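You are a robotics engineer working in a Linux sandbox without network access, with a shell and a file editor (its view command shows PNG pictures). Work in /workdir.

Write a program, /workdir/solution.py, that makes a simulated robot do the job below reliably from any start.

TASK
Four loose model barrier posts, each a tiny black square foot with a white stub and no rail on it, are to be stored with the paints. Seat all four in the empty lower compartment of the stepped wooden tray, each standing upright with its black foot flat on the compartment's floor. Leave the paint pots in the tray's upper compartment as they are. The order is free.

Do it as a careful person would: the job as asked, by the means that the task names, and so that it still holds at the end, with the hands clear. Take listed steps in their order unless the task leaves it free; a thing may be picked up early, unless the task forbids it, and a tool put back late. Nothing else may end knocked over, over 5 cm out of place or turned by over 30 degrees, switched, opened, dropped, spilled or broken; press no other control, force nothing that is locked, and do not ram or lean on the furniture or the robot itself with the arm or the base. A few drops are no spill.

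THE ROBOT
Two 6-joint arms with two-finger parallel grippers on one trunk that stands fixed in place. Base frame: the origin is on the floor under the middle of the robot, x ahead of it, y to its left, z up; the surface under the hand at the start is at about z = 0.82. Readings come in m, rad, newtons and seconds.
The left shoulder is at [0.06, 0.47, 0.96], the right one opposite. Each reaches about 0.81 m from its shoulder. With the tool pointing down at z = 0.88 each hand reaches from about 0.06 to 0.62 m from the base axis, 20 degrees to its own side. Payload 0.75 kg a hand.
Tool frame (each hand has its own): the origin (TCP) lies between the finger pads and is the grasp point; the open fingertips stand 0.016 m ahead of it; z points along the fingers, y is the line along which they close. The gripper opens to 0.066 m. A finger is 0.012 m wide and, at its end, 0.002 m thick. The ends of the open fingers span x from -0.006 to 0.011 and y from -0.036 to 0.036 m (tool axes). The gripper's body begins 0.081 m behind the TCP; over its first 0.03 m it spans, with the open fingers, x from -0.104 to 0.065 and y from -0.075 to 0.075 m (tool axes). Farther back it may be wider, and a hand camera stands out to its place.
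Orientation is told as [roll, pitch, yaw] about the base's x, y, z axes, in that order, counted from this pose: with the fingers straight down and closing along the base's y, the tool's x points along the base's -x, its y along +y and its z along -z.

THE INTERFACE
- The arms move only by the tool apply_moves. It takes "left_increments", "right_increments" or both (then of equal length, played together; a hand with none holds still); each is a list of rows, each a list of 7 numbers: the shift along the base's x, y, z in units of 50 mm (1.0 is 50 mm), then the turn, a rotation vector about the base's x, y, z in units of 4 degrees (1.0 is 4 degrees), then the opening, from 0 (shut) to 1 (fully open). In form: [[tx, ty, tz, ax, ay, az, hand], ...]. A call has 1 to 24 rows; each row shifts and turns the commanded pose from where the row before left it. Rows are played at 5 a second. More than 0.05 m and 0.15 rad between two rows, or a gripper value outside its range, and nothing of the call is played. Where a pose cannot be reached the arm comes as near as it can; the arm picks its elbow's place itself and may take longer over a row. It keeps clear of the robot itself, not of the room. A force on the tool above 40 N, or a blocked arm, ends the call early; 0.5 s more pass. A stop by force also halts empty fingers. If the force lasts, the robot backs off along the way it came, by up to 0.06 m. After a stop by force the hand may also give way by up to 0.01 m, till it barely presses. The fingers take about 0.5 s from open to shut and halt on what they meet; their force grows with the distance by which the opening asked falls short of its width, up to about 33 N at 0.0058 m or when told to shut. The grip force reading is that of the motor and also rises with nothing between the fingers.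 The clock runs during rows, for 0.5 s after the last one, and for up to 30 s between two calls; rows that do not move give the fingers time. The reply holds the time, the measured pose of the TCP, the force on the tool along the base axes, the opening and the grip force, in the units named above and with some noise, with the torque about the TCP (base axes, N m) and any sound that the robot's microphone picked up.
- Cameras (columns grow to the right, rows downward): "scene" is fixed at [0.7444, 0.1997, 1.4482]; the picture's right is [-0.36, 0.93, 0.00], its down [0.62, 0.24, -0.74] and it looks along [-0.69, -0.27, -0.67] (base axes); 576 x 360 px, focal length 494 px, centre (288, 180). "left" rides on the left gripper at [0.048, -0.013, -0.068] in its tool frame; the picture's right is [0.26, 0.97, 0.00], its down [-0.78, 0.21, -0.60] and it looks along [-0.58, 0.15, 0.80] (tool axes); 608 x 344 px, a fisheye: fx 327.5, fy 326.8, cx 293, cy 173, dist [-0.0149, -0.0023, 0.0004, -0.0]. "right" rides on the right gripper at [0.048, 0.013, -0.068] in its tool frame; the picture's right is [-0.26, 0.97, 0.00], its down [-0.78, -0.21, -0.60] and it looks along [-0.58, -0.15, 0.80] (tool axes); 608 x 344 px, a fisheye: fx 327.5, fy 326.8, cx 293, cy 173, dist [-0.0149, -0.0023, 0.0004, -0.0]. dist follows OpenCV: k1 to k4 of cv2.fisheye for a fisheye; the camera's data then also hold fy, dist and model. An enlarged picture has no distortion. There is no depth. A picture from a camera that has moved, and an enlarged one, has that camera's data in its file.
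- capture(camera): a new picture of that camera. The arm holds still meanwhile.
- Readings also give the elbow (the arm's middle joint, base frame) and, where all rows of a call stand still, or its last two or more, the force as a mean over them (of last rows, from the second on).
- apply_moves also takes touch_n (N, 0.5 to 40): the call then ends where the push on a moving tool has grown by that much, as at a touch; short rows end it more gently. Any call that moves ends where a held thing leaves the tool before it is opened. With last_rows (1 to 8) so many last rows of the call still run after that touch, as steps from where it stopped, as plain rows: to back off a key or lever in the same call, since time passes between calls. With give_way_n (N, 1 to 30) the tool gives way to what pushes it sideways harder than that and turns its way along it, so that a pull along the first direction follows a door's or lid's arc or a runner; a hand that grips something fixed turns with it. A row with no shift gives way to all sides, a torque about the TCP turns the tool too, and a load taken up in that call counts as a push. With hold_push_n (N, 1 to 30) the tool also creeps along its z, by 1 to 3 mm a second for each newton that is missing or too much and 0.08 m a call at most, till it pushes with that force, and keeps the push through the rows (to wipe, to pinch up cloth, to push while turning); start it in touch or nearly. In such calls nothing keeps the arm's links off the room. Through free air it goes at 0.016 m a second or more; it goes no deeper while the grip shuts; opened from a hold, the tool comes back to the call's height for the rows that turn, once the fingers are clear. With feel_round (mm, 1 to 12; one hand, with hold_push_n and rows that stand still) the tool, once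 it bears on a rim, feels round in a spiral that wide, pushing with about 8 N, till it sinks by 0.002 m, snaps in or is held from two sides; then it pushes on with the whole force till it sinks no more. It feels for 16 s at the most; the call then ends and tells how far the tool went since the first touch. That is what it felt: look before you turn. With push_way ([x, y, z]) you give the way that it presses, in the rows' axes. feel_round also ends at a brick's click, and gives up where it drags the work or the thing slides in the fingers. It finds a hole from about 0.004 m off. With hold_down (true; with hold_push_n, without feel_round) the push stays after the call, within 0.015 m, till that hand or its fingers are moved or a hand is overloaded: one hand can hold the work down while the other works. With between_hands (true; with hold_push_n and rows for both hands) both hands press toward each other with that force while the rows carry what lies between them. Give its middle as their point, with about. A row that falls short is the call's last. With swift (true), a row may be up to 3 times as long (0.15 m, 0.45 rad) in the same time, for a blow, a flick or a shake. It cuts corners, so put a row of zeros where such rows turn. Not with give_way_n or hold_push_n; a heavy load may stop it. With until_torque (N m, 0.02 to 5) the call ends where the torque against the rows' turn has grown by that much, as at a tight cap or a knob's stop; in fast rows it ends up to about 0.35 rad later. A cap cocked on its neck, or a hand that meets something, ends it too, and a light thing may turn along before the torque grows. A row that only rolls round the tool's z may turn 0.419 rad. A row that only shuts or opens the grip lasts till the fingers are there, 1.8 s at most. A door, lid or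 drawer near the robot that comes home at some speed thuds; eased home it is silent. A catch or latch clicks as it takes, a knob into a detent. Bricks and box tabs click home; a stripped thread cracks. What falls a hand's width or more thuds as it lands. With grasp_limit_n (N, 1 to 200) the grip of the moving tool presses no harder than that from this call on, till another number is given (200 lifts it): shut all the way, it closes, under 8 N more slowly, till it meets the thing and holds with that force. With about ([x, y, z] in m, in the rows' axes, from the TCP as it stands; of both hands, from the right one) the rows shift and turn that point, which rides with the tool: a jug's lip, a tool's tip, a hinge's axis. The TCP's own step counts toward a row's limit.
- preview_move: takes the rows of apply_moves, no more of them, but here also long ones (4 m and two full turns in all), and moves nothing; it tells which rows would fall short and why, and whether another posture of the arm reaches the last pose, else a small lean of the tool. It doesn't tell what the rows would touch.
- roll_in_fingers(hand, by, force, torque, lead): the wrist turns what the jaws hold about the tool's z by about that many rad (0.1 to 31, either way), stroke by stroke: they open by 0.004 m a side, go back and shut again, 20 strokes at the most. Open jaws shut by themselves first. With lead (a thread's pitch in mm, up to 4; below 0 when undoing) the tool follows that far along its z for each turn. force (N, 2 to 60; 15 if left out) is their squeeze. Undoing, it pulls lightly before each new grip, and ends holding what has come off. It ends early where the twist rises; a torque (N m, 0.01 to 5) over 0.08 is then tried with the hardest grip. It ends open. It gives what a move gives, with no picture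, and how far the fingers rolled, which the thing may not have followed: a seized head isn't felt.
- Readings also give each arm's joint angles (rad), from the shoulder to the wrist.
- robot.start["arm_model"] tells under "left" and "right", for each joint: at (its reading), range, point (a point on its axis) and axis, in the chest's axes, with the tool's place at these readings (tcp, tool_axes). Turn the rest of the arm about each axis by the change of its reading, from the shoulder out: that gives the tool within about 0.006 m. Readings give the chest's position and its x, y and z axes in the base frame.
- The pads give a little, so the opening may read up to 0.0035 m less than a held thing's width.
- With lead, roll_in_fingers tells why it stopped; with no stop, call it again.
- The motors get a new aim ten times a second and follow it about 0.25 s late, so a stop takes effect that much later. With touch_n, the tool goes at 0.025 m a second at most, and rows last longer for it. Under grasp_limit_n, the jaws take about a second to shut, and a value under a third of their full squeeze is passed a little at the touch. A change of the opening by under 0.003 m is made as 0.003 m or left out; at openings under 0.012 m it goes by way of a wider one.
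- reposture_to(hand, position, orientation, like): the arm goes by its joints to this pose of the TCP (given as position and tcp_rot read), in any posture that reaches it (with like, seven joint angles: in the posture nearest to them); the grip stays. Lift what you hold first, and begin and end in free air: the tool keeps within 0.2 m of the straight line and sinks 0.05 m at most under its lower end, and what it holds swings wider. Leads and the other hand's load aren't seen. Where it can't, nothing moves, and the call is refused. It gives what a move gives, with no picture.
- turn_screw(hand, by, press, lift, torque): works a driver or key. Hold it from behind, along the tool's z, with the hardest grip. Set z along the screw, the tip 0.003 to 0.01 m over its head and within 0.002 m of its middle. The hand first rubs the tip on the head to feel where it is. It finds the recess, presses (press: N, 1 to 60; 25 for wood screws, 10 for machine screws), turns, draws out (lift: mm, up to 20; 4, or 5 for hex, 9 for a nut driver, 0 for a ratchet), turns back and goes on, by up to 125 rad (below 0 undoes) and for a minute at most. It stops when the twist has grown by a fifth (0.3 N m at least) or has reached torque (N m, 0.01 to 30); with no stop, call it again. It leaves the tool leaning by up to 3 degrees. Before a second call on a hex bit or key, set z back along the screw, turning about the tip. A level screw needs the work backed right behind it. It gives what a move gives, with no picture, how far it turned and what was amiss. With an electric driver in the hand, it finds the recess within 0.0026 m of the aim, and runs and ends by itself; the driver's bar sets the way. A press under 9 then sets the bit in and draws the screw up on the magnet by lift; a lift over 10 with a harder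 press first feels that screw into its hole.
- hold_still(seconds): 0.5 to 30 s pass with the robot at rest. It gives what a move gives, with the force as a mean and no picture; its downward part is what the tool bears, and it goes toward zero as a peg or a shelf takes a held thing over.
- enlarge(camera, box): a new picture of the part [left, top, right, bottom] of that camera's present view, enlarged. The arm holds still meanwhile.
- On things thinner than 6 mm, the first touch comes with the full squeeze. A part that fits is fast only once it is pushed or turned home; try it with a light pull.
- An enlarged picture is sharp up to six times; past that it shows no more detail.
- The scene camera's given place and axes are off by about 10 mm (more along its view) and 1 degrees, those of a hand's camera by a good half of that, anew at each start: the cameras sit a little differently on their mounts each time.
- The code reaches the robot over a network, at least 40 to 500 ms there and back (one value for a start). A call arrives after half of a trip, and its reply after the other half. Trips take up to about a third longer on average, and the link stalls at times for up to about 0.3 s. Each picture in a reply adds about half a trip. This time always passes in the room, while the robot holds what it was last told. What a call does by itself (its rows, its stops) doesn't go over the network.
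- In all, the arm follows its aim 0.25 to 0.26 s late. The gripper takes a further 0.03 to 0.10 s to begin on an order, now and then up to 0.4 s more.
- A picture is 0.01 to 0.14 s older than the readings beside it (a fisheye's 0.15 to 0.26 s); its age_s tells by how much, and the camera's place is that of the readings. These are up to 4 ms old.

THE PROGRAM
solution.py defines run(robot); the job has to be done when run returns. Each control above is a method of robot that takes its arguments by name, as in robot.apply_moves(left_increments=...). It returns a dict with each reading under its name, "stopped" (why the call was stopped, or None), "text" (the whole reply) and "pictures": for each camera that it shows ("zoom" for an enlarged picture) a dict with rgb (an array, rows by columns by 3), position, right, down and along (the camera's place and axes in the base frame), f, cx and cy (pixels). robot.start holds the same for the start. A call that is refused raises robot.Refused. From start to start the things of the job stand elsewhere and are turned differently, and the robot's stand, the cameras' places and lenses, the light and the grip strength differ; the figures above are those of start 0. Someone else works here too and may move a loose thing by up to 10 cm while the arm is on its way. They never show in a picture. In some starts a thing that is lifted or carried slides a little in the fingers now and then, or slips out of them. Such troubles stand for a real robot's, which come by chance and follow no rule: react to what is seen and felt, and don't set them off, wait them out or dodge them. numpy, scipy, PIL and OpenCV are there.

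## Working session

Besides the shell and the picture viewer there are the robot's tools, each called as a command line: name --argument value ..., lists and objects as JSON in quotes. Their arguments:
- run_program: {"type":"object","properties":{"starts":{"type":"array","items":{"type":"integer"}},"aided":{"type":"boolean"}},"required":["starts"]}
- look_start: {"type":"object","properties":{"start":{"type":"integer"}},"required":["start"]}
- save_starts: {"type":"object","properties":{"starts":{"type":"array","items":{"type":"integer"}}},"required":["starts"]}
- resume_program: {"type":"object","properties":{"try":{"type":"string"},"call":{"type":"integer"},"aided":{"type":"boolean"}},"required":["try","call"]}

Start 0 reads:
t: 0.0
left_position: [0.2771, 0.0879, 1.0645]
left_tcp_rot: [0.009, 0.005, -0.004]
left_wrist_force: [0.2, 0.6, 0.8]
left_torque: [-0.08, 0.03, -0.01]
left_finger_gap: 0.0659
left_gripper_force: 0.1
left_joint angles: [1.054, 0.291, 0.0, 1.166, 0.0, 1.695, 1.051]
left_elbow: [0.1309, 0.3451, 1.2299]
right_position: [0.2939, -0.1982, 1.1257]
right_tcp_rot: [-0.005, 0.007, 0.002]
right_wrist_force: [1.3, 0.0, 0.5]
right_torque: [-0.02, 0.06, -0.03]
right_finger_gap: 0.0659
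right_gripper_force: 0.1
right_joint angles: [0.859, 0.028, 0.0, 1.316, 0.002, 1.806, 0.857]
right_elbow: [0.104, -0.4179, 1.2581]
chest position: [-0.0001, -0.0001, 0.9602]
chest axes: [[1.0, -0.0002, 0.0], [0.0002, 1.0, 0.0], [0.0, 0.0, 1.0]]
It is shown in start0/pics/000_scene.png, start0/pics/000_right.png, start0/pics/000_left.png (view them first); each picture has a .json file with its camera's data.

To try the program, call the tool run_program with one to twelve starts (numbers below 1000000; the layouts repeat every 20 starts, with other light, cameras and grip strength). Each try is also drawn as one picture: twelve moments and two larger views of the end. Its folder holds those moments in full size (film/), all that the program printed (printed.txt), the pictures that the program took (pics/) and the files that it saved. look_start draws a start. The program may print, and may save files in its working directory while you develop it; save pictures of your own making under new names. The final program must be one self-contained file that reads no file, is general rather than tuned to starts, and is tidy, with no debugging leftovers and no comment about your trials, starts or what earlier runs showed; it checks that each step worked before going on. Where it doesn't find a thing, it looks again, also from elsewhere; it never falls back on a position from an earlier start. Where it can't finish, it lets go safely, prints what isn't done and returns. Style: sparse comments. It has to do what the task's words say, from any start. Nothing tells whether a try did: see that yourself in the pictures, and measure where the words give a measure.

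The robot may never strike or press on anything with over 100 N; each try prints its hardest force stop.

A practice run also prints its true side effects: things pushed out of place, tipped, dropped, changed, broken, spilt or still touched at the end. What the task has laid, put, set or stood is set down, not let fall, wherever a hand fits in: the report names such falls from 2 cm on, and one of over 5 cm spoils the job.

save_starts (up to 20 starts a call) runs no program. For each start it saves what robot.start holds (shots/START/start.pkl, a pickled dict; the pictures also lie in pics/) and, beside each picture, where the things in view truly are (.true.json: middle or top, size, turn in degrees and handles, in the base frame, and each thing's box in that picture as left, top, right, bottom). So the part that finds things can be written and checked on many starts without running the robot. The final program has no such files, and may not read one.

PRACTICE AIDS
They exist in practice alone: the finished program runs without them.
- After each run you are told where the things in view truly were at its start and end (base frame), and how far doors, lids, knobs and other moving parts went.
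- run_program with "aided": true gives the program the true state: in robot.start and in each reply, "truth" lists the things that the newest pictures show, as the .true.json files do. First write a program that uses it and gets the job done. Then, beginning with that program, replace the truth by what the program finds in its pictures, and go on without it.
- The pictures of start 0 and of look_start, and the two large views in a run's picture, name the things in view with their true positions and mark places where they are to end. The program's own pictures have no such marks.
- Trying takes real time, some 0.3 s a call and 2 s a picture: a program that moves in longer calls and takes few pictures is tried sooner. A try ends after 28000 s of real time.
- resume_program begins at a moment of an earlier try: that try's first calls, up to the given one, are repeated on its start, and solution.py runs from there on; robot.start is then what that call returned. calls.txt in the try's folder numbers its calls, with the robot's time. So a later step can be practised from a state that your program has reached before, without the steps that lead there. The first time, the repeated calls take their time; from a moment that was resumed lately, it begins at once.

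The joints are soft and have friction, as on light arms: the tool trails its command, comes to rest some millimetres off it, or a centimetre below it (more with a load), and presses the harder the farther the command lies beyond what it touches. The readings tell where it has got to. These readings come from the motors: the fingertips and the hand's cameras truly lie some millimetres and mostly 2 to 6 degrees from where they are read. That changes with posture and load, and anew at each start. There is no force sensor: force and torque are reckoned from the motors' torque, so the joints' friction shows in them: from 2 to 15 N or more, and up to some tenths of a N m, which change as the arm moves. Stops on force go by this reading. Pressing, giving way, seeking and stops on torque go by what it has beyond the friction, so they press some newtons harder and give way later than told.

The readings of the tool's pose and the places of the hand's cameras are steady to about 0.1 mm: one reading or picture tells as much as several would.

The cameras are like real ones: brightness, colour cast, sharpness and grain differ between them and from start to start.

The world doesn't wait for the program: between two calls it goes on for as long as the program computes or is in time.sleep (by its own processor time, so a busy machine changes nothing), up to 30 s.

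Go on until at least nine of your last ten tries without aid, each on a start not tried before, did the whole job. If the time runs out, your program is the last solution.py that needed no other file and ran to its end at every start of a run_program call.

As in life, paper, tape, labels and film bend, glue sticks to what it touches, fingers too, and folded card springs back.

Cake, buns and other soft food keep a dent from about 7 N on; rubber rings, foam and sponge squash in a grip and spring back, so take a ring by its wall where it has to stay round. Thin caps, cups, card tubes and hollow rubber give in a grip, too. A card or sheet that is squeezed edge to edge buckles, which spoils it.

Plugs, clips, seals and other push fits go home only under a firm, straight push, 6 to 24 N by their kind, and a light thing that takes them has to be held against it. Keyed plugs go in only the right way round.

```bash
cd /workdir; ls -laR . | head -50; cat start0/pics/*.json; nproc; python3 -c "import cv2,numpy,scipy;print(cv2.__version__,numpy.__version__,scipy.__version__)"
```

```text
.:
total 16
drwxr-xr-x  4 agent agent 4096 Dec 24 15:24 .
drwxr-xr-x 22 root  root  4096 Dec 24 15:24 ..
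drwxr-xr-x  2 agent agent 4096 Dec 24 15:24 pics
drwxr-xr-x  3 agent agent 4096 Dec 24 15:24 start0

./pics:
total 8
drwxr-xr-x 2 agent agent 4096 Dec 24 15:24 .
drwxr-xr-x 4 agent agent 4096 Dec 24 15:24 ..

./start0:
total 12
drwxr-xr-x 3 agent agent 4096 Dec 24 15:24 .
drwxr-xr-x 4 agent agent 4096 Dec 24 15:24 ..
drwxr-xr-x 2 agent agent 4096 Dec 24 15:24 pics

./start0/pics:
total 920
drwxr-xr-x 2 agent agent   4096 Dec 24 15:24 .
drwxr-xr-x 3 agent agent   4096 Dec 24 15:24 ..
-rw-r--r-- 1 agent agent    272 Jan  1  1970 000_left.json
-rw-r--r-- 1 agent agent 300881 Jan  1  1970 000_left.png
-rw-r--r-- 1 agent agent    276 Jan  1  1970 000_right.json
-rw-r--r-- 1 agent agent 282691 Jan  1  1970 000_right.png
-rw-r--r-- 1 agent agent    197 Jan  1  1970 000_scene.json
-rw-r--r-- 1 agent agent 329797 Jan  1  1970 000_scene.png
{"position": [0.2298, 0.0757, 1.1334], "right": [-0.2508, 0.968, 0.0091], "down": [0.7796, 0.1965, 0.5948], "along": [0.5739, 0.1563, -0.8039], "f": 327.5, "cx": 293.0, "cy": 173.0, "fy": 326.8, "dist": [-0.0149, -0.0023, 0.0004, -0.0], "model": "fisheye", "age_s": 0.234}{"position": [0.2466, -0.1852, 1.1937], "right": [0.2568, 0.9664, -0.0075], "down": [0.7793, -0.2025, 0.5931], "along": [0.5717, -0.1581, -0.8051], "f": 327.5, "cx": 293.0, "cy": 173.0, "fy": 326.8, "dist": [-0.0149, -0.0023, 0.0004, -0.0], "model": "fisheye", "age_s": 0.155}{"position": [0.7444, 0.1997, 1.4482], "right": [-0.3621, 0.9321, 0.0], "down": [0.6218, 0.2416, -0.745], "along": [-0.6944, -0.2698, -0.6671], "f": 494.5, "cx": 288.0, "cy": 180.0, "age_s": 0.032}2
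4.12.0 2.3.5 1.16.1
```

View /workdir/start0/pics/000_scene.png

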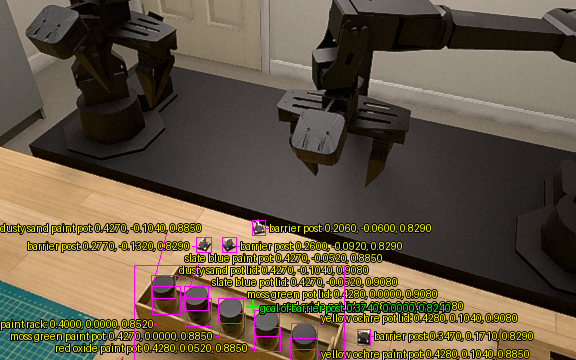

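View /workdir/start0/pics/000_right.png

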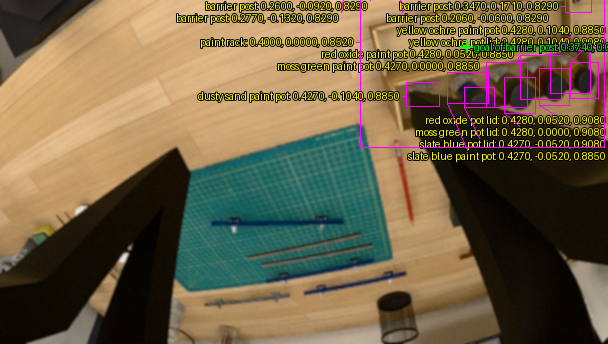

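View /workdir/start0/pics/000_left.png

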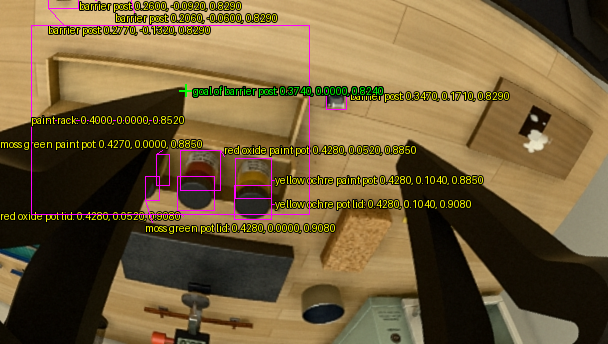

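save_starts --starts '[0,1,2,3,4,5,6,7,8,9,10,11,12,13,14,15,16,17,18,19]'

```text
shots/0: start.pkl, pics/000_scene.true.json, pics/000_right.true.json, pics/000_left.true.json
shots/1: start.pkl, pics/000_scene.true.json, pics/000_right.true.json, pics/000_left.true.json
shots/2: start.pkl, pics/000_scene.true.json, pics/000_right.true.json, pics/000_left.true.json
shots/3: start.pkl, pics/000_scene.true.json, pics/000_right.true.json, pics/000_left.true.json
shots/4: start.pkl, pics/000_scene.true.json, pics/000_right.true.json, pics/000_left.true.json
shots/5: start.pkl, pics/000_scene.true.json, pics/000_right.true.json, pics/000_left.true.json
shots/6: start.pkl, pics/000_scene.true.json, pics/000_right.true.json, pics/000_left.true.json
shots/7: start.pkl, pics/000_scene.true.json, pics/000_right.true.json, pics/000_left.true.json
shots/8: start.pkl, pics/000_scene.true.json, pics/000_right.true.json, pics/000_left.true.json
shots/9: start.pkl, pics/000_scene.true.json, pics/000_right.true.json, pics/000_left.true.json
shots/10: start.pkl, pics/000_scene.true.json, pics/000_right.true.json, pics/000_left.true.json
shots/11: start.pkl, pics/000_scene.true.json, pics/000_right.true.json, pics/000_left.true.json
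shots/12: start.pkl, pics/000_scene.true.json, pics/000_right.true.json, pics/000_left.true.json
shots/13: start.pkl, pics/000_scene.true.json, pics/000_right.true.json, pics/000_left.true.json
shots/14: start.pkl, pics/000_scene.true.json, pics/000_right.true.json, pics/000_left.true.json
shots/15: start.pkl, pics/000_scene.true.json, pics/000_right.true.json, pics/000_left.true.json
shots/16: start.pkl, pics/000_scene.true.json, pics/000_right.true.json, pics/000_left.true.json
shots/17: start.pkl, pics/000_scene.true.json, pics/000_right.true.json, pics/000_left.true.json
shots/18: start.pkl, pics/000_scene.true.json, pics/000_right.true.json, pics/000_left.true.json
shots/19: start.pkl, pics/000_scene.true.json, pics/000_right.true.json, pics/000_left.true.json
```

```bash
cd /workdir; cat shots/0/pics/000_scene.true.json; echo; python3 -c "
import pickle,pprint,numpy as np
np.set_printoptions(threshold=10)
d=pickle.load(open('shots/0/start.pkl','rb'))
pprint.pprint(d,width=200)
"
```

```text
{"time_s": 0.0, "things": [{"name": "barrier post", "centre": [0.347, 0.171, 0.829], "size": [0.02, 0.02, 0.019], "yaw": 13.0, "tilt": 0, "foot_top_z": [0.82, 0.839], "box": [357, 329, 370, 345]}, {"name": "paint rack front row", "top": [0.374, 0.0, 0.824], "size": [0.26, 0.048], "yaw": -90.0}, {"name": "barrier post", "centre": [0.26, -0.092, 0.829], "size": [0.02, 0.02, 0.019], "yaw": -123.0, "tilt": 0, "foot_top_z": [0.82, 0.839], "box": [222, 237, 236, 252]}, {"name": "barrier post", "centre": [0.206, -0.06, 0.829], "size": [0.02, 0.02, 0.019], "yaw": -53.0, "tilt": 0, "foot_top_z": [0.82, 0.839], "box": [252, 220, 265, 235]}, {"name": "barrier post", "centre": [0.277, -0.132, 0.829], "size": [0.02, 0.02, 0.019], "yaw": -88.0, "tilt": 0, "foot_top_z": [0.82, 0.839], "box":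 [196, 237, 211, 252]}, {"name": "yellow ochre pot lid", "centre": [0.428, 0.104, 0.908], "size": [0.032, 0.032, 0.011], "yaw": -100.0, "tilt": 0, "foot_top_z": [0.902, 0.913], "box": [291, 323, 317, 349]}, {"name": "red oxide pot lid", "centre": [0.428, 0.052, 0.908], "size": [0.032, 0.032, 0.011], "yaw": -93.0, "tilt": 0, "foot_top_z": [0.902, 0.913], "box": [254, 310, 279, 336]}, {"name": "moss green pot lid", "centre": [0.428, 0.0, 0.908], "size": [0.032, 0.032, 0.011], "yaw": -86.0, "tilt": 0, "foot_top_z": [0.902, 0.913], "box": [218, 298, 243, 323]}, {"name": "yellow ochre paint pot", "centre": [0.428, 0.104, 0.885], "size": [0.034, 0.034, 0.05], "yaw": -100.0, "tilt": 0, "foot_top_z": [0.86, 0.91], "box": [290, 338, 317, 360]}, {"name": "red oxide paint pot", "centre": [0.428, 0.052, 0.885], "size": [0.034, 0.034, 0.05], "yaw": -93.0, "tilt": 0, "foot_top_z": [0.86, 0.91], "box": [254, 327, 280, 351]}, {"name": "moss green paint pot", "centre": [0.427, 0.0, 0.885], "size": [0.034, 0.034, 0.05], "yaw": -86.0, "tilt": 0, "foot_top_z": [0.86, 0.91], "box": [219, 313, 245, 339]}, {"name": "slate blue pot lid", "centre": [0.427, -0.052, 0.908], "size": [0.032, 0.032, 0.011], "yaw": -79.0, "tilt": 0, "foot_top_z": [0.902, 0.913], "box": [184, 286, 208, 310]}, {"name": "dusty sand pot lid", "centre": [0.427, -0.104, 0.908], "size": [0.032, 0.032, 0.011], "yaw": -102.0, "tilt": 0, "foot_top_z": [0.902, 0.913], "box": [151, 275, 175, 298]}, {"name": "slate blue paint pot", "centre": [0.427, -0.052, 0.885], "size": [0.034, 0.034, 0.05], "yaw": -79.0, "tilt": 0, "foot_top_z": [0.86, 0.91], "box": [185, 298, 211, 326]}, {"name": "paint rack", "centre": [0.4, 0.0, 0.852], "size": [0.278, 0.11, 0.065], "yaw": -90.0, "tilt": 0, "foot_top_z": [0.82, 0.885], "box": [134, 265, 344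, 360]}, {"name": "dusty sand paint pot", "centre": [0.427, -0.104, 0.885], "size": [0.034, 0.034, 0.05], "yaw": -102.0, "tilt": 0, "foot_top_z": [0.86, 0.91], "box": [152, 286, 180, 314]}]}
{'arm_model': {'left': {'at': [1.05418, 0.29199, 0.0, 1.16571, 0.00087, 1.69437, 1.05069],
                        'axis': [[0.0, 0.0, -1.0], [0.8695, 0.494, 0.0], [0.0, 0.0, 0.0], [0.8695, 0.494, 0.0], [-0.4908, 0.8639, -0.1129], [0.8695, 0.4939, -0.0009], [0.0059, -0.0086, 0.9999]],
                        'point': [[0.06, 0.47, -0.048], [0.06, 0.47, 0.0], [0.06, 0.47, 0.0], [0.1308, 0.3453, 0.2702], [0.229, 0.1726, 0.2928], [0.2781, 0.0862, 0.304], [0.2774, 0.0871, 0.1993]],
                        'range': [[-3.05433, 3.05433], [-1.81514, 1.22173], [0.0, 0.0], [0.03491, 3.10669], [-3.05433, 3.05433], [-1.8326, 2.19911], [-3.05433, 3.05433]],
                        'slides': [False, False, False, False, False, False, False],
                        'tcp': [0.277, 0.0879, 0.1043],
                        'tool_axes': [[-1.0, 0.0028, 0.0051], [0.0028, 1.0, 0.0086], [-0.0051, 0.0086, -1.0]]},
               'right': {'at': [0.85957, 0.02845, 0.0, 1.31563, 0.00192, 1.80694, 0.85765],
                         'axis': [[0.0, 0.0, 1.0], [-0.7575, 0.6528, 0.0], [0.0, 0.0, 0.0], [-0.7575, 0.6528, 0.0], [0.6361, 0.7382, 0.2246], [-0.7578, 0.6525, 0.0019], [-0.0076, -0.006, -1.0]],
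                         'point': [[0.06, -0.47, -0.0481],
                                   [0.06, -0.47, 0.0],
                                   [0.06, -0.47, 0.0],
                                   [0.1044, -0.4184, 0.2982],
                                   [0.2317, -0.2708, 0.3431],
                                   [0.2953, -0.197, 0.3656],
                                   [0.2945, -0.1976, 0.2608]],
                         'range': [[-3.05433, 3.05433], [-1.81514, 1.22173], [0.0, 0.0], [0.03491, 3.10669], [-3.05433, 3.05433], [-1.8326, 2.19911], [-3.05433, 3.05433]],
                         'slides': [False, False, False, False, False, False, False],
                         'tcp': [0.2938, -0.1982, 0.1658],
                         'tool_axes': [[-1.0, -0.0015, 0.0069], [-0.0016, 1.0, -0.006], [-0.0068, -0.006, -1.0]]}},
 'chest axes': [[1.0, -0.0002, 0.0], [0.0002, 1.0, 0.0], [0.0, 0.0, 1.0]],
 'chest position': [-0.0001, -0.0001, 0.9602],
 'left_elbow': [0.1309, 0.3451, 1.2299],
 'left_finger_gap': 0.0659,
 'left_gripper_force': 0.1,
 'left_joint angles': [1.054, 0.291, 0.0, 1.166, 0.0, 1.695, 1.051],
 'left_position': [0.2771, 0.0879, 1.0645],
 'left_tcp_rot': [0.009, 0.005, -0.004],
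 'left_torque': [-0.08, 0.03, -0.01],
 'left_wrist_force': [0.2, 0.6, 0.8],
 'pictures': {'left': {'age_s': 0.234,
                       'along': array([ 0.5739,  0.1563, -0.8039]),
                       'cx': 293.0,
                       'cy': 173.0,
                       'dist': array([-0.0149, -0.0023,  0.0004, -0.    ]),
                       'down': array([0.7796, 0.1965, 0.5948]),
                       'f': 327.5,
                       'fy': 326.8,
                       'model': 'fisheye',
                       'position': array([0.2298, 0.0757, 1.1334]),
                       'rgb': array([[[197, 161, 102],
        [198, 162, 102],
        [200, 161, 101],
        ...,
        [ 18,  11,   4],
        [ 19,  13,   4],
        [ 18,  11,   1]],

       [[198, 161, 101],
        [197, 160, 100],
        [197, 158,  99],
        ...,
        [ 18,  11,   3],
        [ 19,  13,   4],
        [ 18,  13,   3]],

       [[196, 160, 101],
        [195, 157,  99],
        [196, 159,  98],
        ...,
        [ 19,  13,   4],
        [ 19,  13,   3],
        [ 17,  12,   1]],

       ...,

       [[ 18,  15,   4],
        [ 16,  11,   1],
        [ 15,  11,   1],
        ...,
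        [ 33,  29,  20],
        [ 31,  27,  17],
        [ 31,  26,  17]],

       [[ 14,  12,   2],
        [ 14,  10,   0],
        [ 15,  10,   0],
        ...,
        [ 31,  25,  16],
        [ 32,  26,  16],
        [ 32,  25,  17]],

       [[ 10,   7,   0],
        [ 14,   9,   0],
        [ 14,  10,   1],
        ...,
        [ 31,  26,  17],
        [ 30,  25,  15],
        [ 30,  23,  15]]], shape=(344, 608, 3), dtype=uint8),
                       'right': array([-0.2508,  0.968 ,  0.0091])},
              'right': {'age_s': 0.155,
                        'along': array([ 0.5717, -0.1581, -0.8051]),
                        'cx': 293.0,
                        'cy': 173.0,
                        'dist': array([-0.0149, -0.0023,  0.0004, -0.    ]),
                        'down': array([ 0.7793, -0.2025,  0.5931]),
                        'f': 327.5,
                        'fy': 326.8,
                        'model': 'fisheye',
                        'position': array([ 0.2466, -0.1852,  1.1937]),
                        'rgb': array([[[ 51,  47,  43],
        [ 50,  46,  41],
        [ 49,  45,  40],
        ...,
        [180, 144,  98],
        [180, 143,  97],
        [180, 142,  96]],

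       [[ 50,  47,  42],
        [ 50,  47,  41],
        [ 49,  46,  41],
        ...,
        [177, 142,  96],
        [177, 142,  96],
        [178, 143,  98]],

       [[ 51,  47,  42],
        [ 50,  46,  41],
        [ 49,  46,  40],
        ...,
        [172, 136,  93],
        [172, 137,  93],
        [172, 138,  93]],

       ...,

       [[  8,   4,   0],
        [  9,   5,   0],
        [  9,   4,   0],
        ...,
        [ 41,  35,  26],
        [ 20,  14,   6],
        [ 16,  12,   2]],

       [[ 11,   6,   1],
        [  9,   5,   0],
        [ 10,   6,   2],
        ...,
        [ 22,  16,   7],
        [ 18,  12,   4],
        [ 19,  14,   5]],

       [[ 13,   9,   3],
        [ 11,   7,   1],
        [  9,   6,   0],
        ...,
        [ 19,  13,   4],
        [ 19,  14,   5],
        [ 20,  16,   7]]], shape=(344, 608, 3), dtype=uint8),
                        'right': array([ 0.2568,  0.9664, -0.0075])},
              'scene': {'age_s': 0.032,
                        'along': array([-0.6944, -0.2698, -0.6671]),
                        'cx': 288.0,
                        'cy': 180.0,
                        'down': array([ 0.6218,  0.2416, -0.745 ]),
                        'f': 494.5,
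                        'position': array([0.7444, 0.1997, 1.4482]),
                        'rgb': array([[[106, 100,  93],
        [107, 101,  93],
        [107, 100,  94],
        ...,
        [160, 149, 136],
        [161, 148, 135],
        [160, 149, 136]],

       [[106, 101,  93],
        [108, 105,  97],
        [107, 103,  95],
        ...,
        [161, 151, 137],
        [161, 150, 136],
        [160, 147, 136]],

       [[109, 105,  97],
        [108, 104,  96],
        [109, 104,  97],
        ...,
        [160, 149, 134],
        [160, 149, 135],
        [159, 148, 134]],

       ...,

       [[ 67, 125, 115],
        [ 41, 102,  95],
        [ 41, 104,  97],
        ...,
        [140, 112,  80],
        [136, 106,  71],
        [129,  97,  61]],

       [[ 36, 106, 103],
        [ 26, 100,  99],
        [ 25, 100, 100],
        ...,
        [ 82,  61,  38],
        [ 97,  74,  47],
        [137, 111,  81]],

       [[ 25, 103, 106],
        [ 23, 104, 107],
        [ 24, 104, 109],
        ...,
        [ 18,   6,   0],
        [ 27,  12,   0],
        [ 45,  28,   6]]], shape=(360, 576, 3), dtype=uint8),
                        'right': array([-0.3621,  0.9321,  0.    ])}},
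 'right_elbow': [0.104, -0.4179, 1.2581],
 'right_finger_gap': 0.0659,
 'right_gripper_force': 0.1,
 'right_joint angles': [0.859, 0.028, 0.0, 1.316, 0.002, 1.806, 0.857],
 'right_position': [0.2939, -0.1982, 1.1257],
 'right_tcp_rot': [-0.005, 0.007, 0.002],
 'right_torque': [-0.02, 0.06, -0.03],
 'right_wrist_force': [1.3, 0.0, 0.5],
 'stopped': None,
 't': 0.0,
 'text': 't: 0.0\n'
         'left_position: [0.2771, 0.0879, 1.0645]\n'
         'left_tcp_rot: [0.009, 0.005, -0.004]\n'
         'left_wrist_force: [0.2, 0.6, 0.8]\n'
         'left_torque: [-0.08, 0.03, -0.01]\n'
         'left_finger_gap: 0.0659\n'
         'left_gripper_force: 0.1\n'
         'left_joint angles: [1.054, 0.291, 0.0, 1.166, 0.0, 1.695, 1.051]\n'
         'left_elbow: [0.1309, 0.3451, 1.2299]\n'
         'right_position: [0.2939, -0.1982, 1.1257]\n'
         'right_tcp_rot: [-0.005, 0.007, 0.002]\n'
         'right_wrist_force: [1.3, 0.0, 0.5]\n'
         'right_torque: [-0.02, 0.06, -0.03]\n'
         'right_finger_gap: 0.0659\n'
         'right_gripper_force: 0.1\n'
         'right_joint angles: [0.859, 0.028, 0.0, 1.316, 0.002, 1.806, 0.857]\n'
         'right_elbow: [0.104, -0.4179, 1.2581]\n'
         'chest position: [-0.0001, -0.0001, 0.9602]\n'
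         'chest axes: [[1.0, -0.0002, 0.0], [0.0002, 1.0, 0.0], [0.0, 0.0, 1.0]]'}
```

```bash
cd /workdir; cat > /tmp/m.py <<'E'
import pickle,numpy as np,cv2,json
ims=[]
for s in range(20):
    d=pickle.load(open(f'shots/{s}/start.pkl','rb'))
    im=d['pictures']['scene']['rgb'][:,:,::-1].copy()
    cv2.putText(im,str(s),(5,25),0,0.9,(0,255,255),2)
    ims.append(im)
for k in range(2):
    a=ims[k*10:k*10+10]+[ims[0]*0]*2
    cv2.imwrite(f'/tmp/sc{k}.png',np.vstack([np.hstack(a[i*3:i*3+3]) for i in range(4)]))
E
python3 /tmp/m.py
```

```text
(no output)
```

View /tmp/sc0.png

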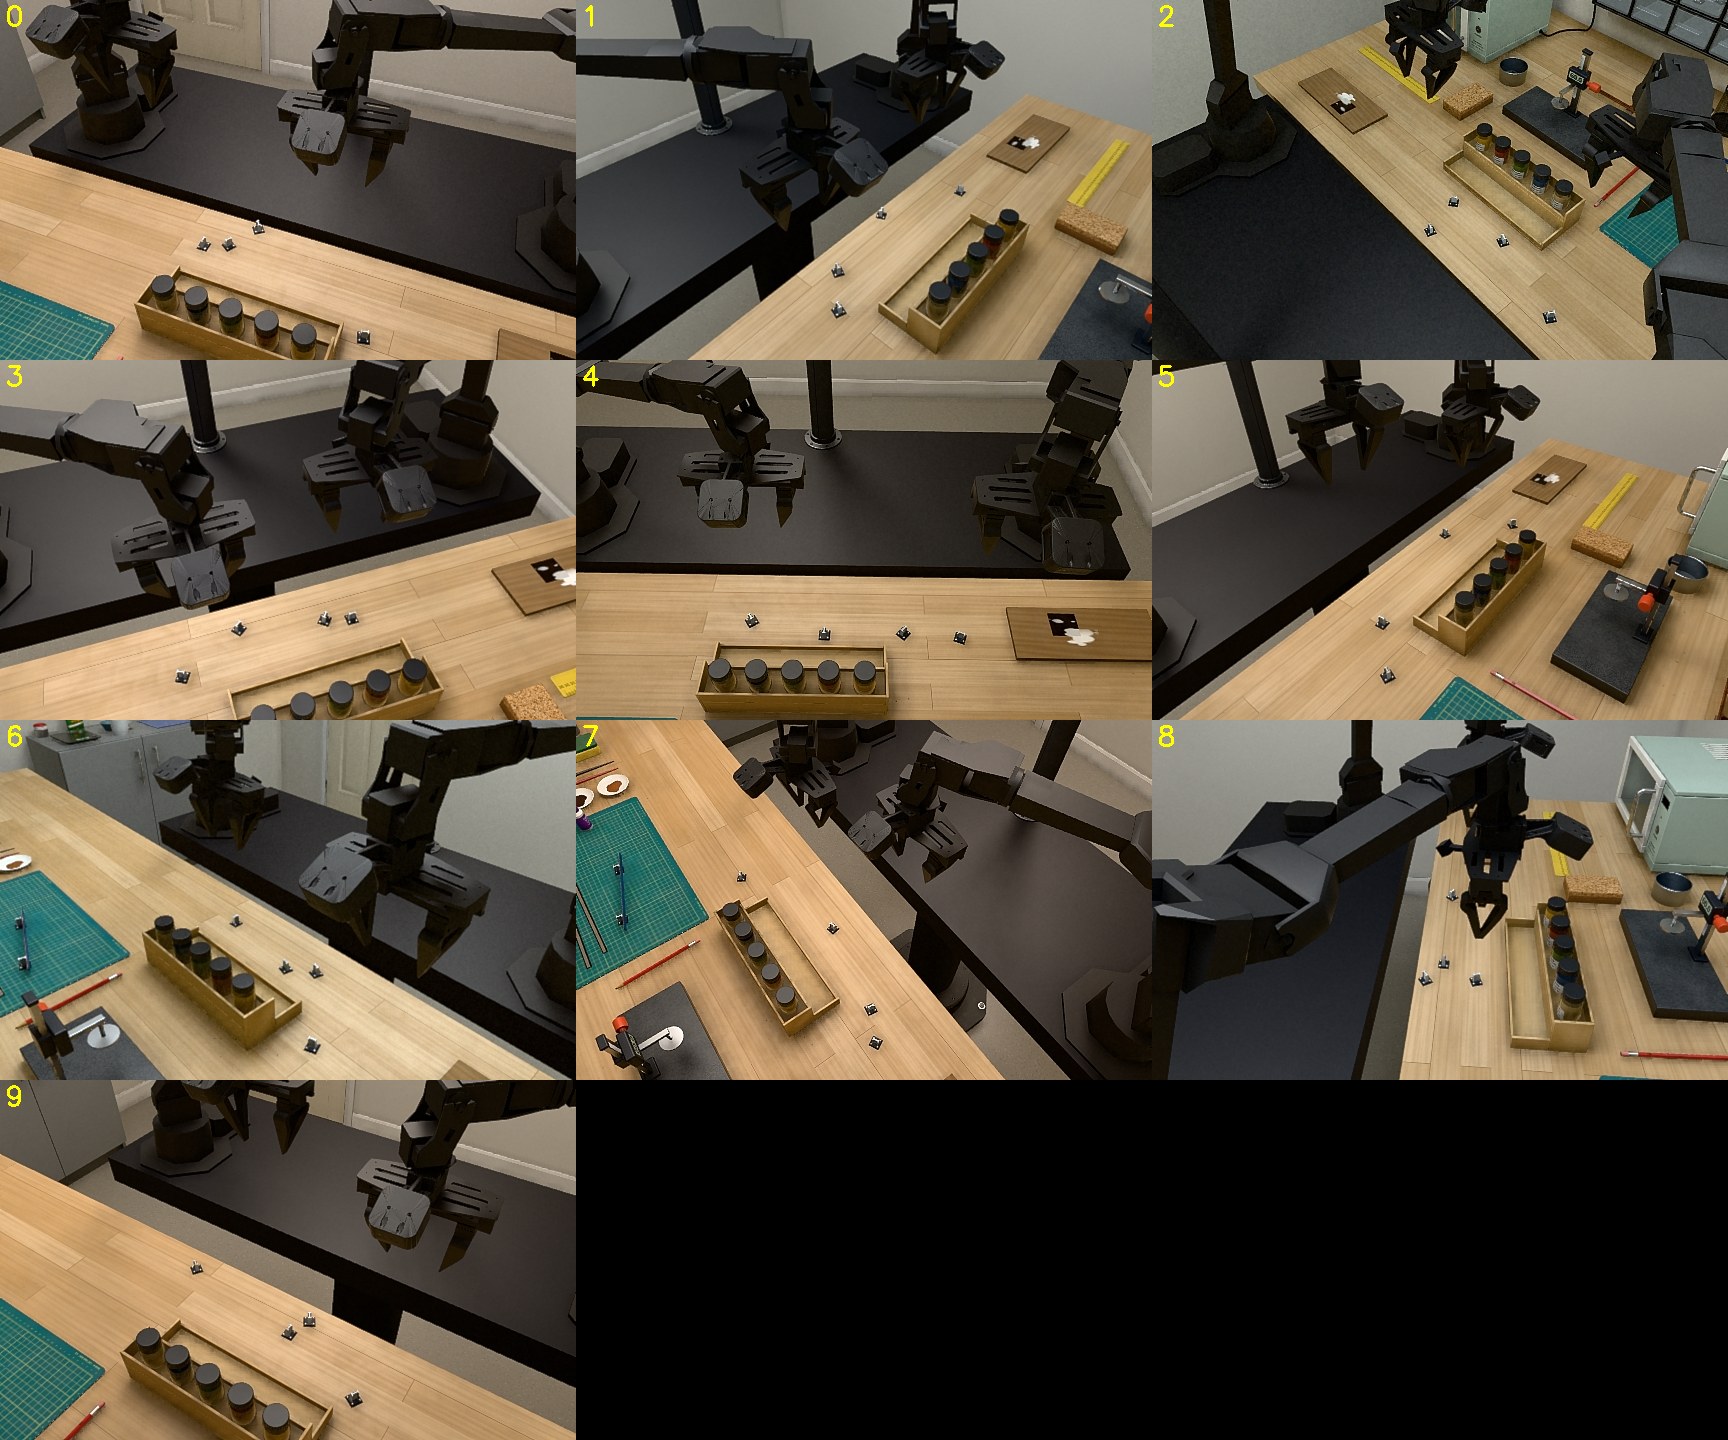

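View /tmp/sc1.png

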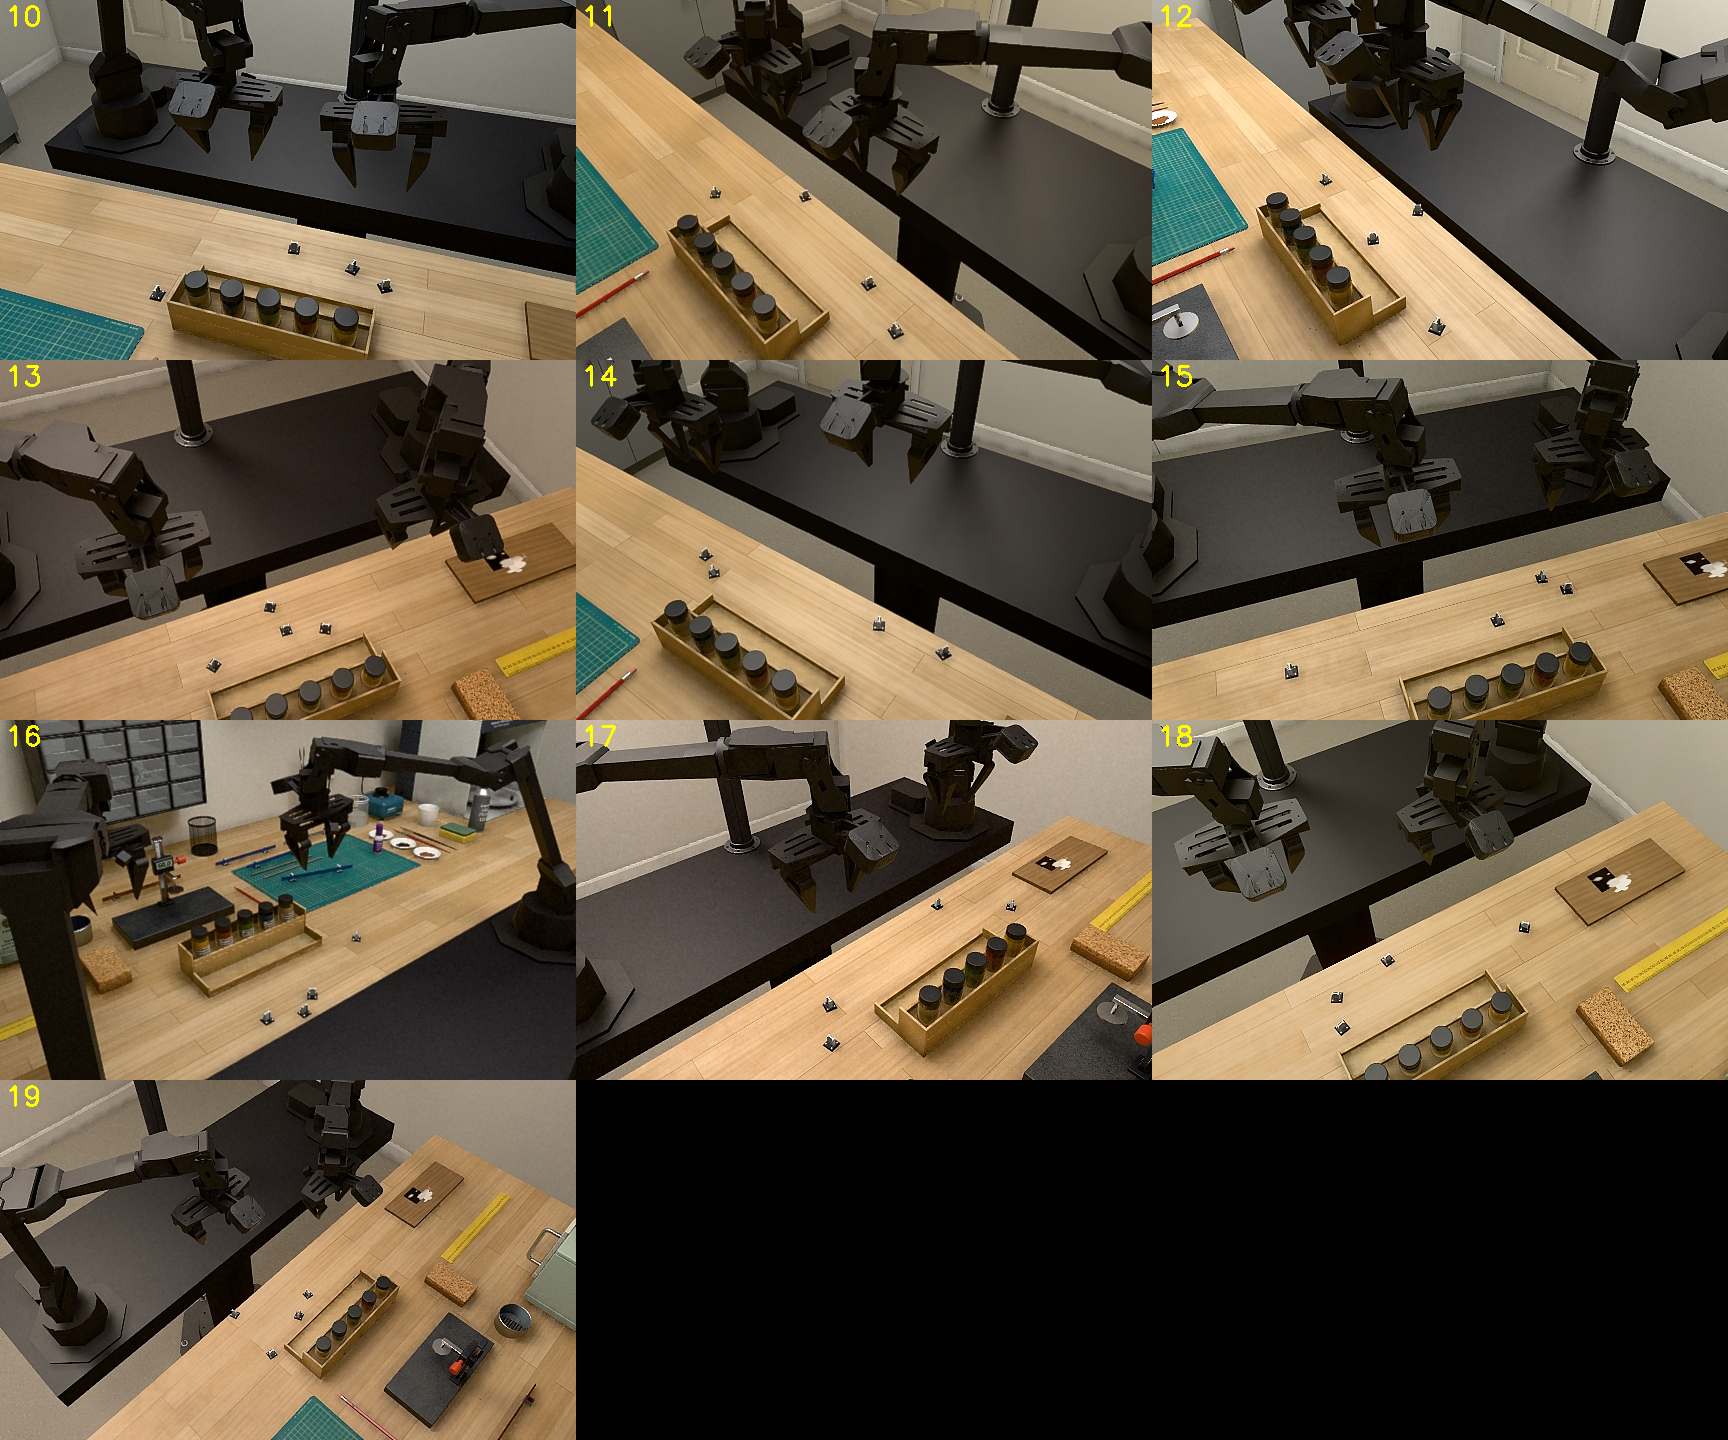

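```bash
cd /workdir; cat > /tmp/m.py <<'E'
import pickle,numpy as np,cv2,json
for s in range(20):
    d=pickle.load(open(f'shots/{s}/start.pkl','rb'))
    T={}
    posts=set()
    for c in ['scene','left','right']:
        for t in json.load(open(f'shots/{s}/pics/000_{c}.true.json'))['things']:
            if t['name']=='barrier post': posts.add(tuple(t['centre'])+(t['yaw'],))
            else: T[t['name']]=t
    r=T['paint rack'];f=T.get('paint rack front row',{})
    print(s,r['centre'],r['yaw'],r['size'],f.get('top'),d['chest position'],d['left_position'],d['right_position'])
    print('    ',sorted(posts,key=lambda p:p[1]))
    print('    ',[k for k in T if 'pot' not in k], d['pictures']['scene']['position'],d['pictures']['scene']['f'],d['pictures']['left']['f'],d['pictures']['left']['rgb'].shape)
E
python3 /tmp/m.py
```

```text
0 [0.4, 0.0, 0.852] -90.0 [0.278, 0.11, 0.065] [0.374, 0.0, 0.824] [-0.0001, -0.0001, 0.9602] [0.2771, 0.0879, 1.0645] [0.2939, -0.1982, 1.1257]
     [(0.277, -0.132, 0.829, -88.0), (0.26, -0.092, 0.829, -123.0), (0.206, -0.06, 0.829, -53.0), (0.347, 0.171, 0.829, 13.0)]
     ['paint rack front row', 'paint rack'] [0.7444 0.1997 1.4482] 494.5 327.5 (344, 608, 3)
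1 [0.5, 0.0, 0.852] -90.0 [0.278, 0.11, 0.065] [0.474, 0.0, 0.824] [-0.0001, 0.0001, 0.9599] [0.3324, 0.1228, 1.0359] [0.3688, -0.198, 1.0363]
     [(0.398, -0.179, 0.829, 71.0), (0.342, -0.123, 0.829, -117.0), (0.306, 0.037, 0.829, 25.0), (0.384, 0.202, 0.829, -87.0)]
     ['paint rack front row', 'paint rack'] [ 0.6978 -0.4621  1.4063] 444.1 327.5 (344, 608, 3)
2 [0.4, 0.0, 0.852] -90.0 [0.278, 0.11, 0.065] [0.374, 0.0, 0.824] [0.0001, 0.0002, 0.9601] [0.27, 0.1068, 1.103] [0.3524, -0.2261, 1.0572]
     [(0.256, -0.236, 0.829, 59.0), (0.306, -0.078, 0.829, -23.0), (0.219, 0.03, 0.829, 163.0), (0.3, 0.054, 0.829, 39.0)]
     ['paint rack front row', 'paint rack'] [-0.1265 -0.4102  1.5799] 490.3 327.5 (344, 608, 3)
3 [0.45, 0.05, 0.852] -90.0 [0.278, 0.11, 0.065] [0.424, 0.05, 0.824] [-0.0, 0.0001, 0.9601] [0.3296, 0.1307, 1.0577] [0.3416, -0.0925, 1.0346]
     [(0.343, -0.148, 0.829, -28.0), (0.288, -0.047, 0.829, -141.0), (0.315, 0.091, 0.829, 50.0), (0.326, 0.134, 0.829, 180.0)]
     ['paint rack front row', 'paint rack'] [ 0.7384 -0.0941  1.5287] 494.5 327.5 (344, 608, 3)
4 [0.4, 0.0, 0.852] -90.0 [0.278, 0.11, 0.065] [0.374, 0.0, 0.824] [0.0, -0.0, 0.9598] [0.3688, 0.2899, 1.1096] [0.2851, -0.0534, 1.0724]
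     [(0.293, -0.093, 0.829, 125.0), (0.318, 0.035, 0.829, -91.0), (0.313, 0.17, 0.829, -131.0), (0.32, 0.267, 0.829, 160.0)]
     ['paint rack front row', 'paint rack'] [0.739  0.1023 1.5611] 494.5 327.5 (344, 608, 3)
5 [0.45, 0.0, 0.852] -90.0 [0.278, 0.11, 0.065] [0.424, 0.0, 0.824] [0.0001, -0.0, 0.9601] [0.3362, 0.1117, 1.0348] [0.2607, -0.1263, 1.0827]
     [(0.431, -0.242, 0.829, 69.0), (0.351, -0.17, 0.829, 95.0), (0.284, 0.103, 0.829, -101.0), (0.386, 0.226, 0.829, 143.0)]
     ['paint rack front row', 'paint rack'] [ 0.728  -0.5037  1.3952] 422.4 327.5 (344, 608, 3)
6 [0.45, 0.05, 0.852] -90.0 [0.278, 0.11, 0.065] [0.425, 0.05, 0.824] [0.0, 0.0001, 0.9601] [0.4412, 0.3631, 1.0633] [0.3521, -0.038, 1.0349]
     [(0.319, -0.073, 0.829, -88.0), (0.344, 0.097, 0.829, 167.0), (0.315, 0.141, 0.829, 164.0), (0.434, 0.248, 0.829, 21.0)]
     ['paint rack front row', 'paint rack'] [0.7811 0.578  1.3703] 490.9 327.5 (344, 608, 3)
7 [0.5, 0.0, 0.852] -90.0 [0.278, 0.11, 0.065] [0.474, 0.0, 0.824] [-0.0, -0.0002, 0.9602] [0.2698, 0.1079, 1.0735] [0.3278, -0.1336, 1.036]
     [(0.463, -0.232, 0.829, 147.0), (0.368, -0.003, 0.829, 11.0), (0.405, 0.182, 0.829, 80.0), (0.434, 0.237, 0.829, 27.0)]
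     ['paint rack front row', 'paint rack'] [0.5738 0.3997 1.6093] 440.9 327.5 (344, 608, 3)
8 [0.45, 0.0, 0.852] -90.0 [0.278, 0.11, 0.065] [0.424, 0.0, 0.824] [-0.0001, -0.0002, 0.96] [0.3235, 0.1432, 1.0646] [0.342, -0.0931, 1.035]
     [(0.258, -0.015, 0.829, 32.0), (0.343, -0.01, 0.829, 108.0), (0.286, 0.026, 0.829, 178.0), (0.29, 0.224, 0.829, 137.0)]
     ['paint rack front row', 'paint rack'] [ 0.3197 -0.5826  1.4149] 485.0 327.5 (344, 608, 3)
9 [0.5, 0.0, 0.852] -90.0 [0.278, 0.11, 0.065] [0.474, 0.0, 0.824] [-0.0, 0.0, 0.96] [0.3148, 0.1636, 1.036] [0.2753, -0.0928, 1.0915]
     [(0.332, -0.204, 0.829, 146.0), (0.362, 0.013, 0.829, 91.0), (0.324, 0.027, 0.829, -58.0), (0.408, 0.152, 0.829, 59.0)]
     ['paint rack front row', 'paint rack'] [0.7695 0.2877 1.4503] 494.5 327.5 (344, 608, 3)
10 [0.45, 0.0, 0.852] -90.0 [0.278, 0.11, 0.065] [0.424, 0.0, 0.824] [-0.0001, -0.0001, 0.96] [0.3341, 0.1182, 1.0361] [0.3382, -0.1044, 1.0355]
     [(0.456, -0.189, 0.829, 91.0), (0.303, -0.013, 0.829, 8.0), (0.318, 0.09, 0.829, 74.0), (0.34, 0.146, 0.829, -149.0)]
     ['paint rack front row', 'paint rack'] [0.8634 0.1299 1.4337] 494.5 327.5 (344, 608, 3)
11 [0.5, 0.0, 0.852] -90.0 [0.278, 0.11, 0.065] [0.474, 0.0, 0.824] [0.0002, 0.0002, 0.9599] [0.3295, 0.1297, 1.0355] [0.3314, -0.1253, 1.0359]
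     [(0.427, -0.223, 0.829, -41.0), (0.306, -0.095, 0.829, -107.0), (0.358, 0.134, 0.829, 79.0), (0.388, 0.223, 0.829, -16.0)]
     ['paint rack front row', 'paint rack'] [0.6844 0.4517 1.4673] 478.1 327.5 (344, 608, 3)
12 [0.4, -0.05, 0.852] -90.0 [0.278, 0.11, 0.065] [0.374, -0.05, 0.824] [0.0001, 0.0001, 0.9599] [0.2879, 0.0388, 1.0779] [0.3094, -0.1718, 1.1019]
     [(0.294, -0.272, 0.829, -172.0), (0.203, -0.081, 0.829, 47.0), (0.309, -0.065, 0.829, -117.0), (0.332, 0.145, 0.829, -62.0)]
     ['paint rack front row', 'paint rack'] [0.586  0.4832 1.3762] 474.5 327.5 (344, 608, 3)Traceback (most recent call last):
  File "/tmp/m.py", line 10, in <module>
    r=T['paint rack'];f=T.get('paint rack front row',{})
      ~^^^^^^^^^^^^^^
KeyError: 'paint rack'
```

look_start --start 2

```text
t: 0.0
left_position: [0.27, 0.1068, 1.103]
left_tcp_rot: [0.01, 0.007, 0.0]
left_wrist_force: [0.4, 0.2, -0.7]
left_torque: [0.05, -0.02, 0.02]
left_finger_gap: 0.0661
left_gripper_force: 0.1
left_joint angles: [1.045, 0.243, 0.0, 1.108, 0.002, 1.805, 1.045]
left_elbow: [0.125, 0.358, 1.2369]
right_position: [0.3524, -0.2261, 1.0572]
right_tcp_rot: [-0.009, 0.009, 0.002]
right_wrist_force: [0.0, -1.2, 0.5]
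right_torque: [-0.04, 0.02, -0.04]
right_finger_gap: 0.0661
right_gripper_force: 0.1
right_joint angles: [0.696, 0.08, 0.0, 1.482, 0.0, 1.592, 0.695]
right_elbow: [0.124, -0.417, 1.2541]
chest position: [0.0001, 0.0002, 0.9601]
chest axes: [[1.0, 0.0, 0.0], [0.0, 1.0, 0.0], [0.0, 0.0, 1.0]]
pictures: runs/002_start2/pics/000_scene.png, runs/002_start2/pics/000_right.png, runs/002_start2/pics/000_left.png
```

```bash
cd /workdir; sed -i "s/r=T\['paint rack'\]/r=T.get('paint rack',dict(centre=0,yaw=0,size=0))/; s/range(20)/range(13,20)/" /tmp/m.py; python3 /tmp/m.py; ls -R runs
```

```text
13 0 0 0 [0.424, 0.0, 0.824] [0.0001, -0.0, 0.96] [0.3653, 0.2046, 1.0357] [0.3195, -0.152, 1.0571]
     [(0.349, -0.117, 0.829, -143.0), (0.28, 0.009, 0.829, -32.0), (0.333, 0.019, 0.829, -5.0), (0.356, 0.084, 0.829, 148.0)]
     ['paint rack front row', 'sanding block'] [ 0.6934 -0.1155  1.5849] 494.5 327.5 (344, 608, 3)
14 [0.5, 0.0, 0.852] -90.0 [0.278, 0.11, 0.065] [0.474, 0.0, 0.824] [-0.0, 0.0, 0.9598] [0.2746, 0.0936, 1.0921] [0.3646, -0.2063, 1.0361]
     [(0.376, -0.235, 0.829, -94.0), (0.399, -0.189, 0.829, -40.0), (0.328, 0.122, 0.829, 119.0), (0.316, 0.234, 0.829, 65.0)]
     ['paint rack front row', 'paint rack'] [0.7528 0.3812 1.482 ] 491.1 327.5 (344, 608, 3)
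15 [0.5, 0.05, 0.852] -90.0 [0.278, 0.11, 0.065] [0.475, 0.05, 0.824] [0.0, -0.0, 0.9601] [0.36, 0.2131, 1.0366] [0.3509, -0.0501, 1.0341]
     [(0.372, -0.24, 0.829, -93.0), (0.388, 0.099, 0.829, 91.0), (0.329, 0.212, 0.829, -101.0), (0.366, 0.242, 0.829, 169.0)]
     ['paint rack front row', 'paint rack'] [ 0.8101 -0.1633  1.5281] 494.5 327.5 (344, 608, 3)
16 [0.4, 0.05, 0.852] -90.0 [0.278, 0.11, 0.065] [0.375, 0.05, 0.824] [0.0002, 0.0001, 0.96] [0.4233, 0.3032, 1.0362] [0.3464, -0.0716, 1.0349]
     [(0.316, -0.162, 0.829, -141.0), (0.233, 0.036, 0.829, 137.0), (0.207, 0.077, 0.829, -177.0), (0.233, 0.139, 0.829, -177.0)]
     ['paint rack front row', 'sanding block', 'paint rack'] [-0.2861  0.5013  1.4165] 494.5 327.5 (344, 608, 3)
17 [0.45, 0.05, 0.852] -90.0 [0.278, 0.11, 0.065] [0.424, 0.05, 0.824] [-0.0001, 0.0001, 0.9601] [0.3067, 0.1779, 1.0755] [0.3352, -0.114, 1.0353]
     [(0.397, -0.177, 0.829, -79.0), (0.337, -0.135, 0.829, 77.0), (0.275, 0.193, 0.829, 177.0), (0.38, 0.304, 0.829, 25.0)]
     ['paint rack front row', 'paint rack'] [ 0.7421 -0.3882  1.4065] 450.4 327.5 (344, 608, 3)
18 [0.5, 0.0, 0.852] -90.0 [0.278, 0.11, 0.065] [0.474, 0.0, 0.824] [0.0001, -0.0001, 0.9601] [0.3275, 0.1357, 1.0361] [0.2655, -0.1174, 1.0682]
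     [(0.405, -0.115, 0.829, -168.0), (0.352, -0.101, 0.829, -30.0), (0.333, 0.005, 0.829, -172.0), (0.402, 0.253, 0.829, -43.0)]
     ['paint rack front row', 'paint rack'] [ 0.7401 -0.1254  1.6005] 494.5 327.5 (344, 608, 3)
19 [0.5, -0.05, 0.852] -90.0 [0.278, 0.11, 0.065] [0.474, -0.05, 0.824] [-0.0002, -0.0001, 0.96] [0.3507, 0.0504, 1.035] [0.2885, -0.2057, 1.1317]
     [(0.435, -0.218, 0.829, -11.0), (0.3, -0.205, 0.829, 105.0), (0.414, -0.104, 0.829, -158.0), (0.39, -0.045, 0.829, 80.0)]
     ['paint rack front row', 'paint rack'] [ 0.7779 -0.5302  1.8537] 494.5 327.5 (344, 608, 3)
runs:
002_start2

runs/002_start2:
pics

runs/002_start2/pics:
000_left.json
000_left.png
000_right.json
000_right.png
000_scene.json
000_scene.png
```

View /workdir/runs/002_start2/pics/000_scene.png

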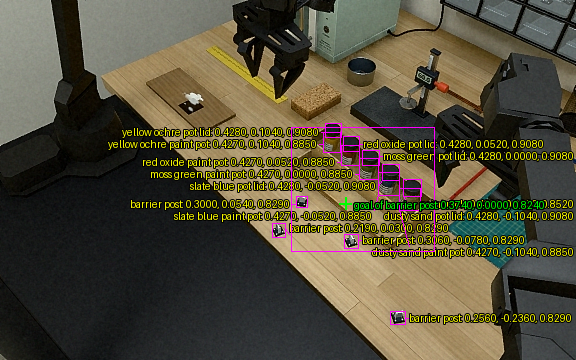

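```bash
cd /workdir; cat > solution.py <<'E'
import numpy as np, pickle, cv2
def run(robot):
    st=robot.start
    out=[]
    for t in st['truth'] if isinstance(st['truth'],list) else []:
        print(t)
    if not isinstance(st['truth'],list): print(st['truth'])
    import json
    for b in [(1455-1152-15,201-15,1455-1152+15,201+15),(263,215,293,245),(336,225,366,255),(383,302,413,332),(280,110,440,260)]:
        b=[b[0]-8,b[1],b[2]+8,b[3]]
        r=robot.enlarge(camera='scene',box=b)
        print(r['text'],{k:(v if k!='rgb' else v.shape) for k,v in r['pictures']['zoom'].items()})
    r=robot.apply_moves(left_increments=[[0,-0.2,-0.5,0,0,0,1]]*4)
    print(r['text']); print(r.keys(), r['pictures'].keys())
    r=robot.capture(camera='left')
    print(r['text']); print(r.keys())
    r=robot.enlarge(camera='left',box=[200,40,400,200])
    print(r['text'],{k:(v if k!='rgb' else v.shape) for k,v in r['pictures']['zoom'].items()})
    r=robot.apply_moves(left_increments=[[0,0,0,0,0,0,0.5]]*4)
    r=robot.capture(camera='left')
    r=robot.apply_moves(left_increments=[[0,0,0,0,0,0,0.0]]*4)
    r=robot.capture(camera='left')
    print(r['text']); print(r['truth'])
E
```

```text
(no output)
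```

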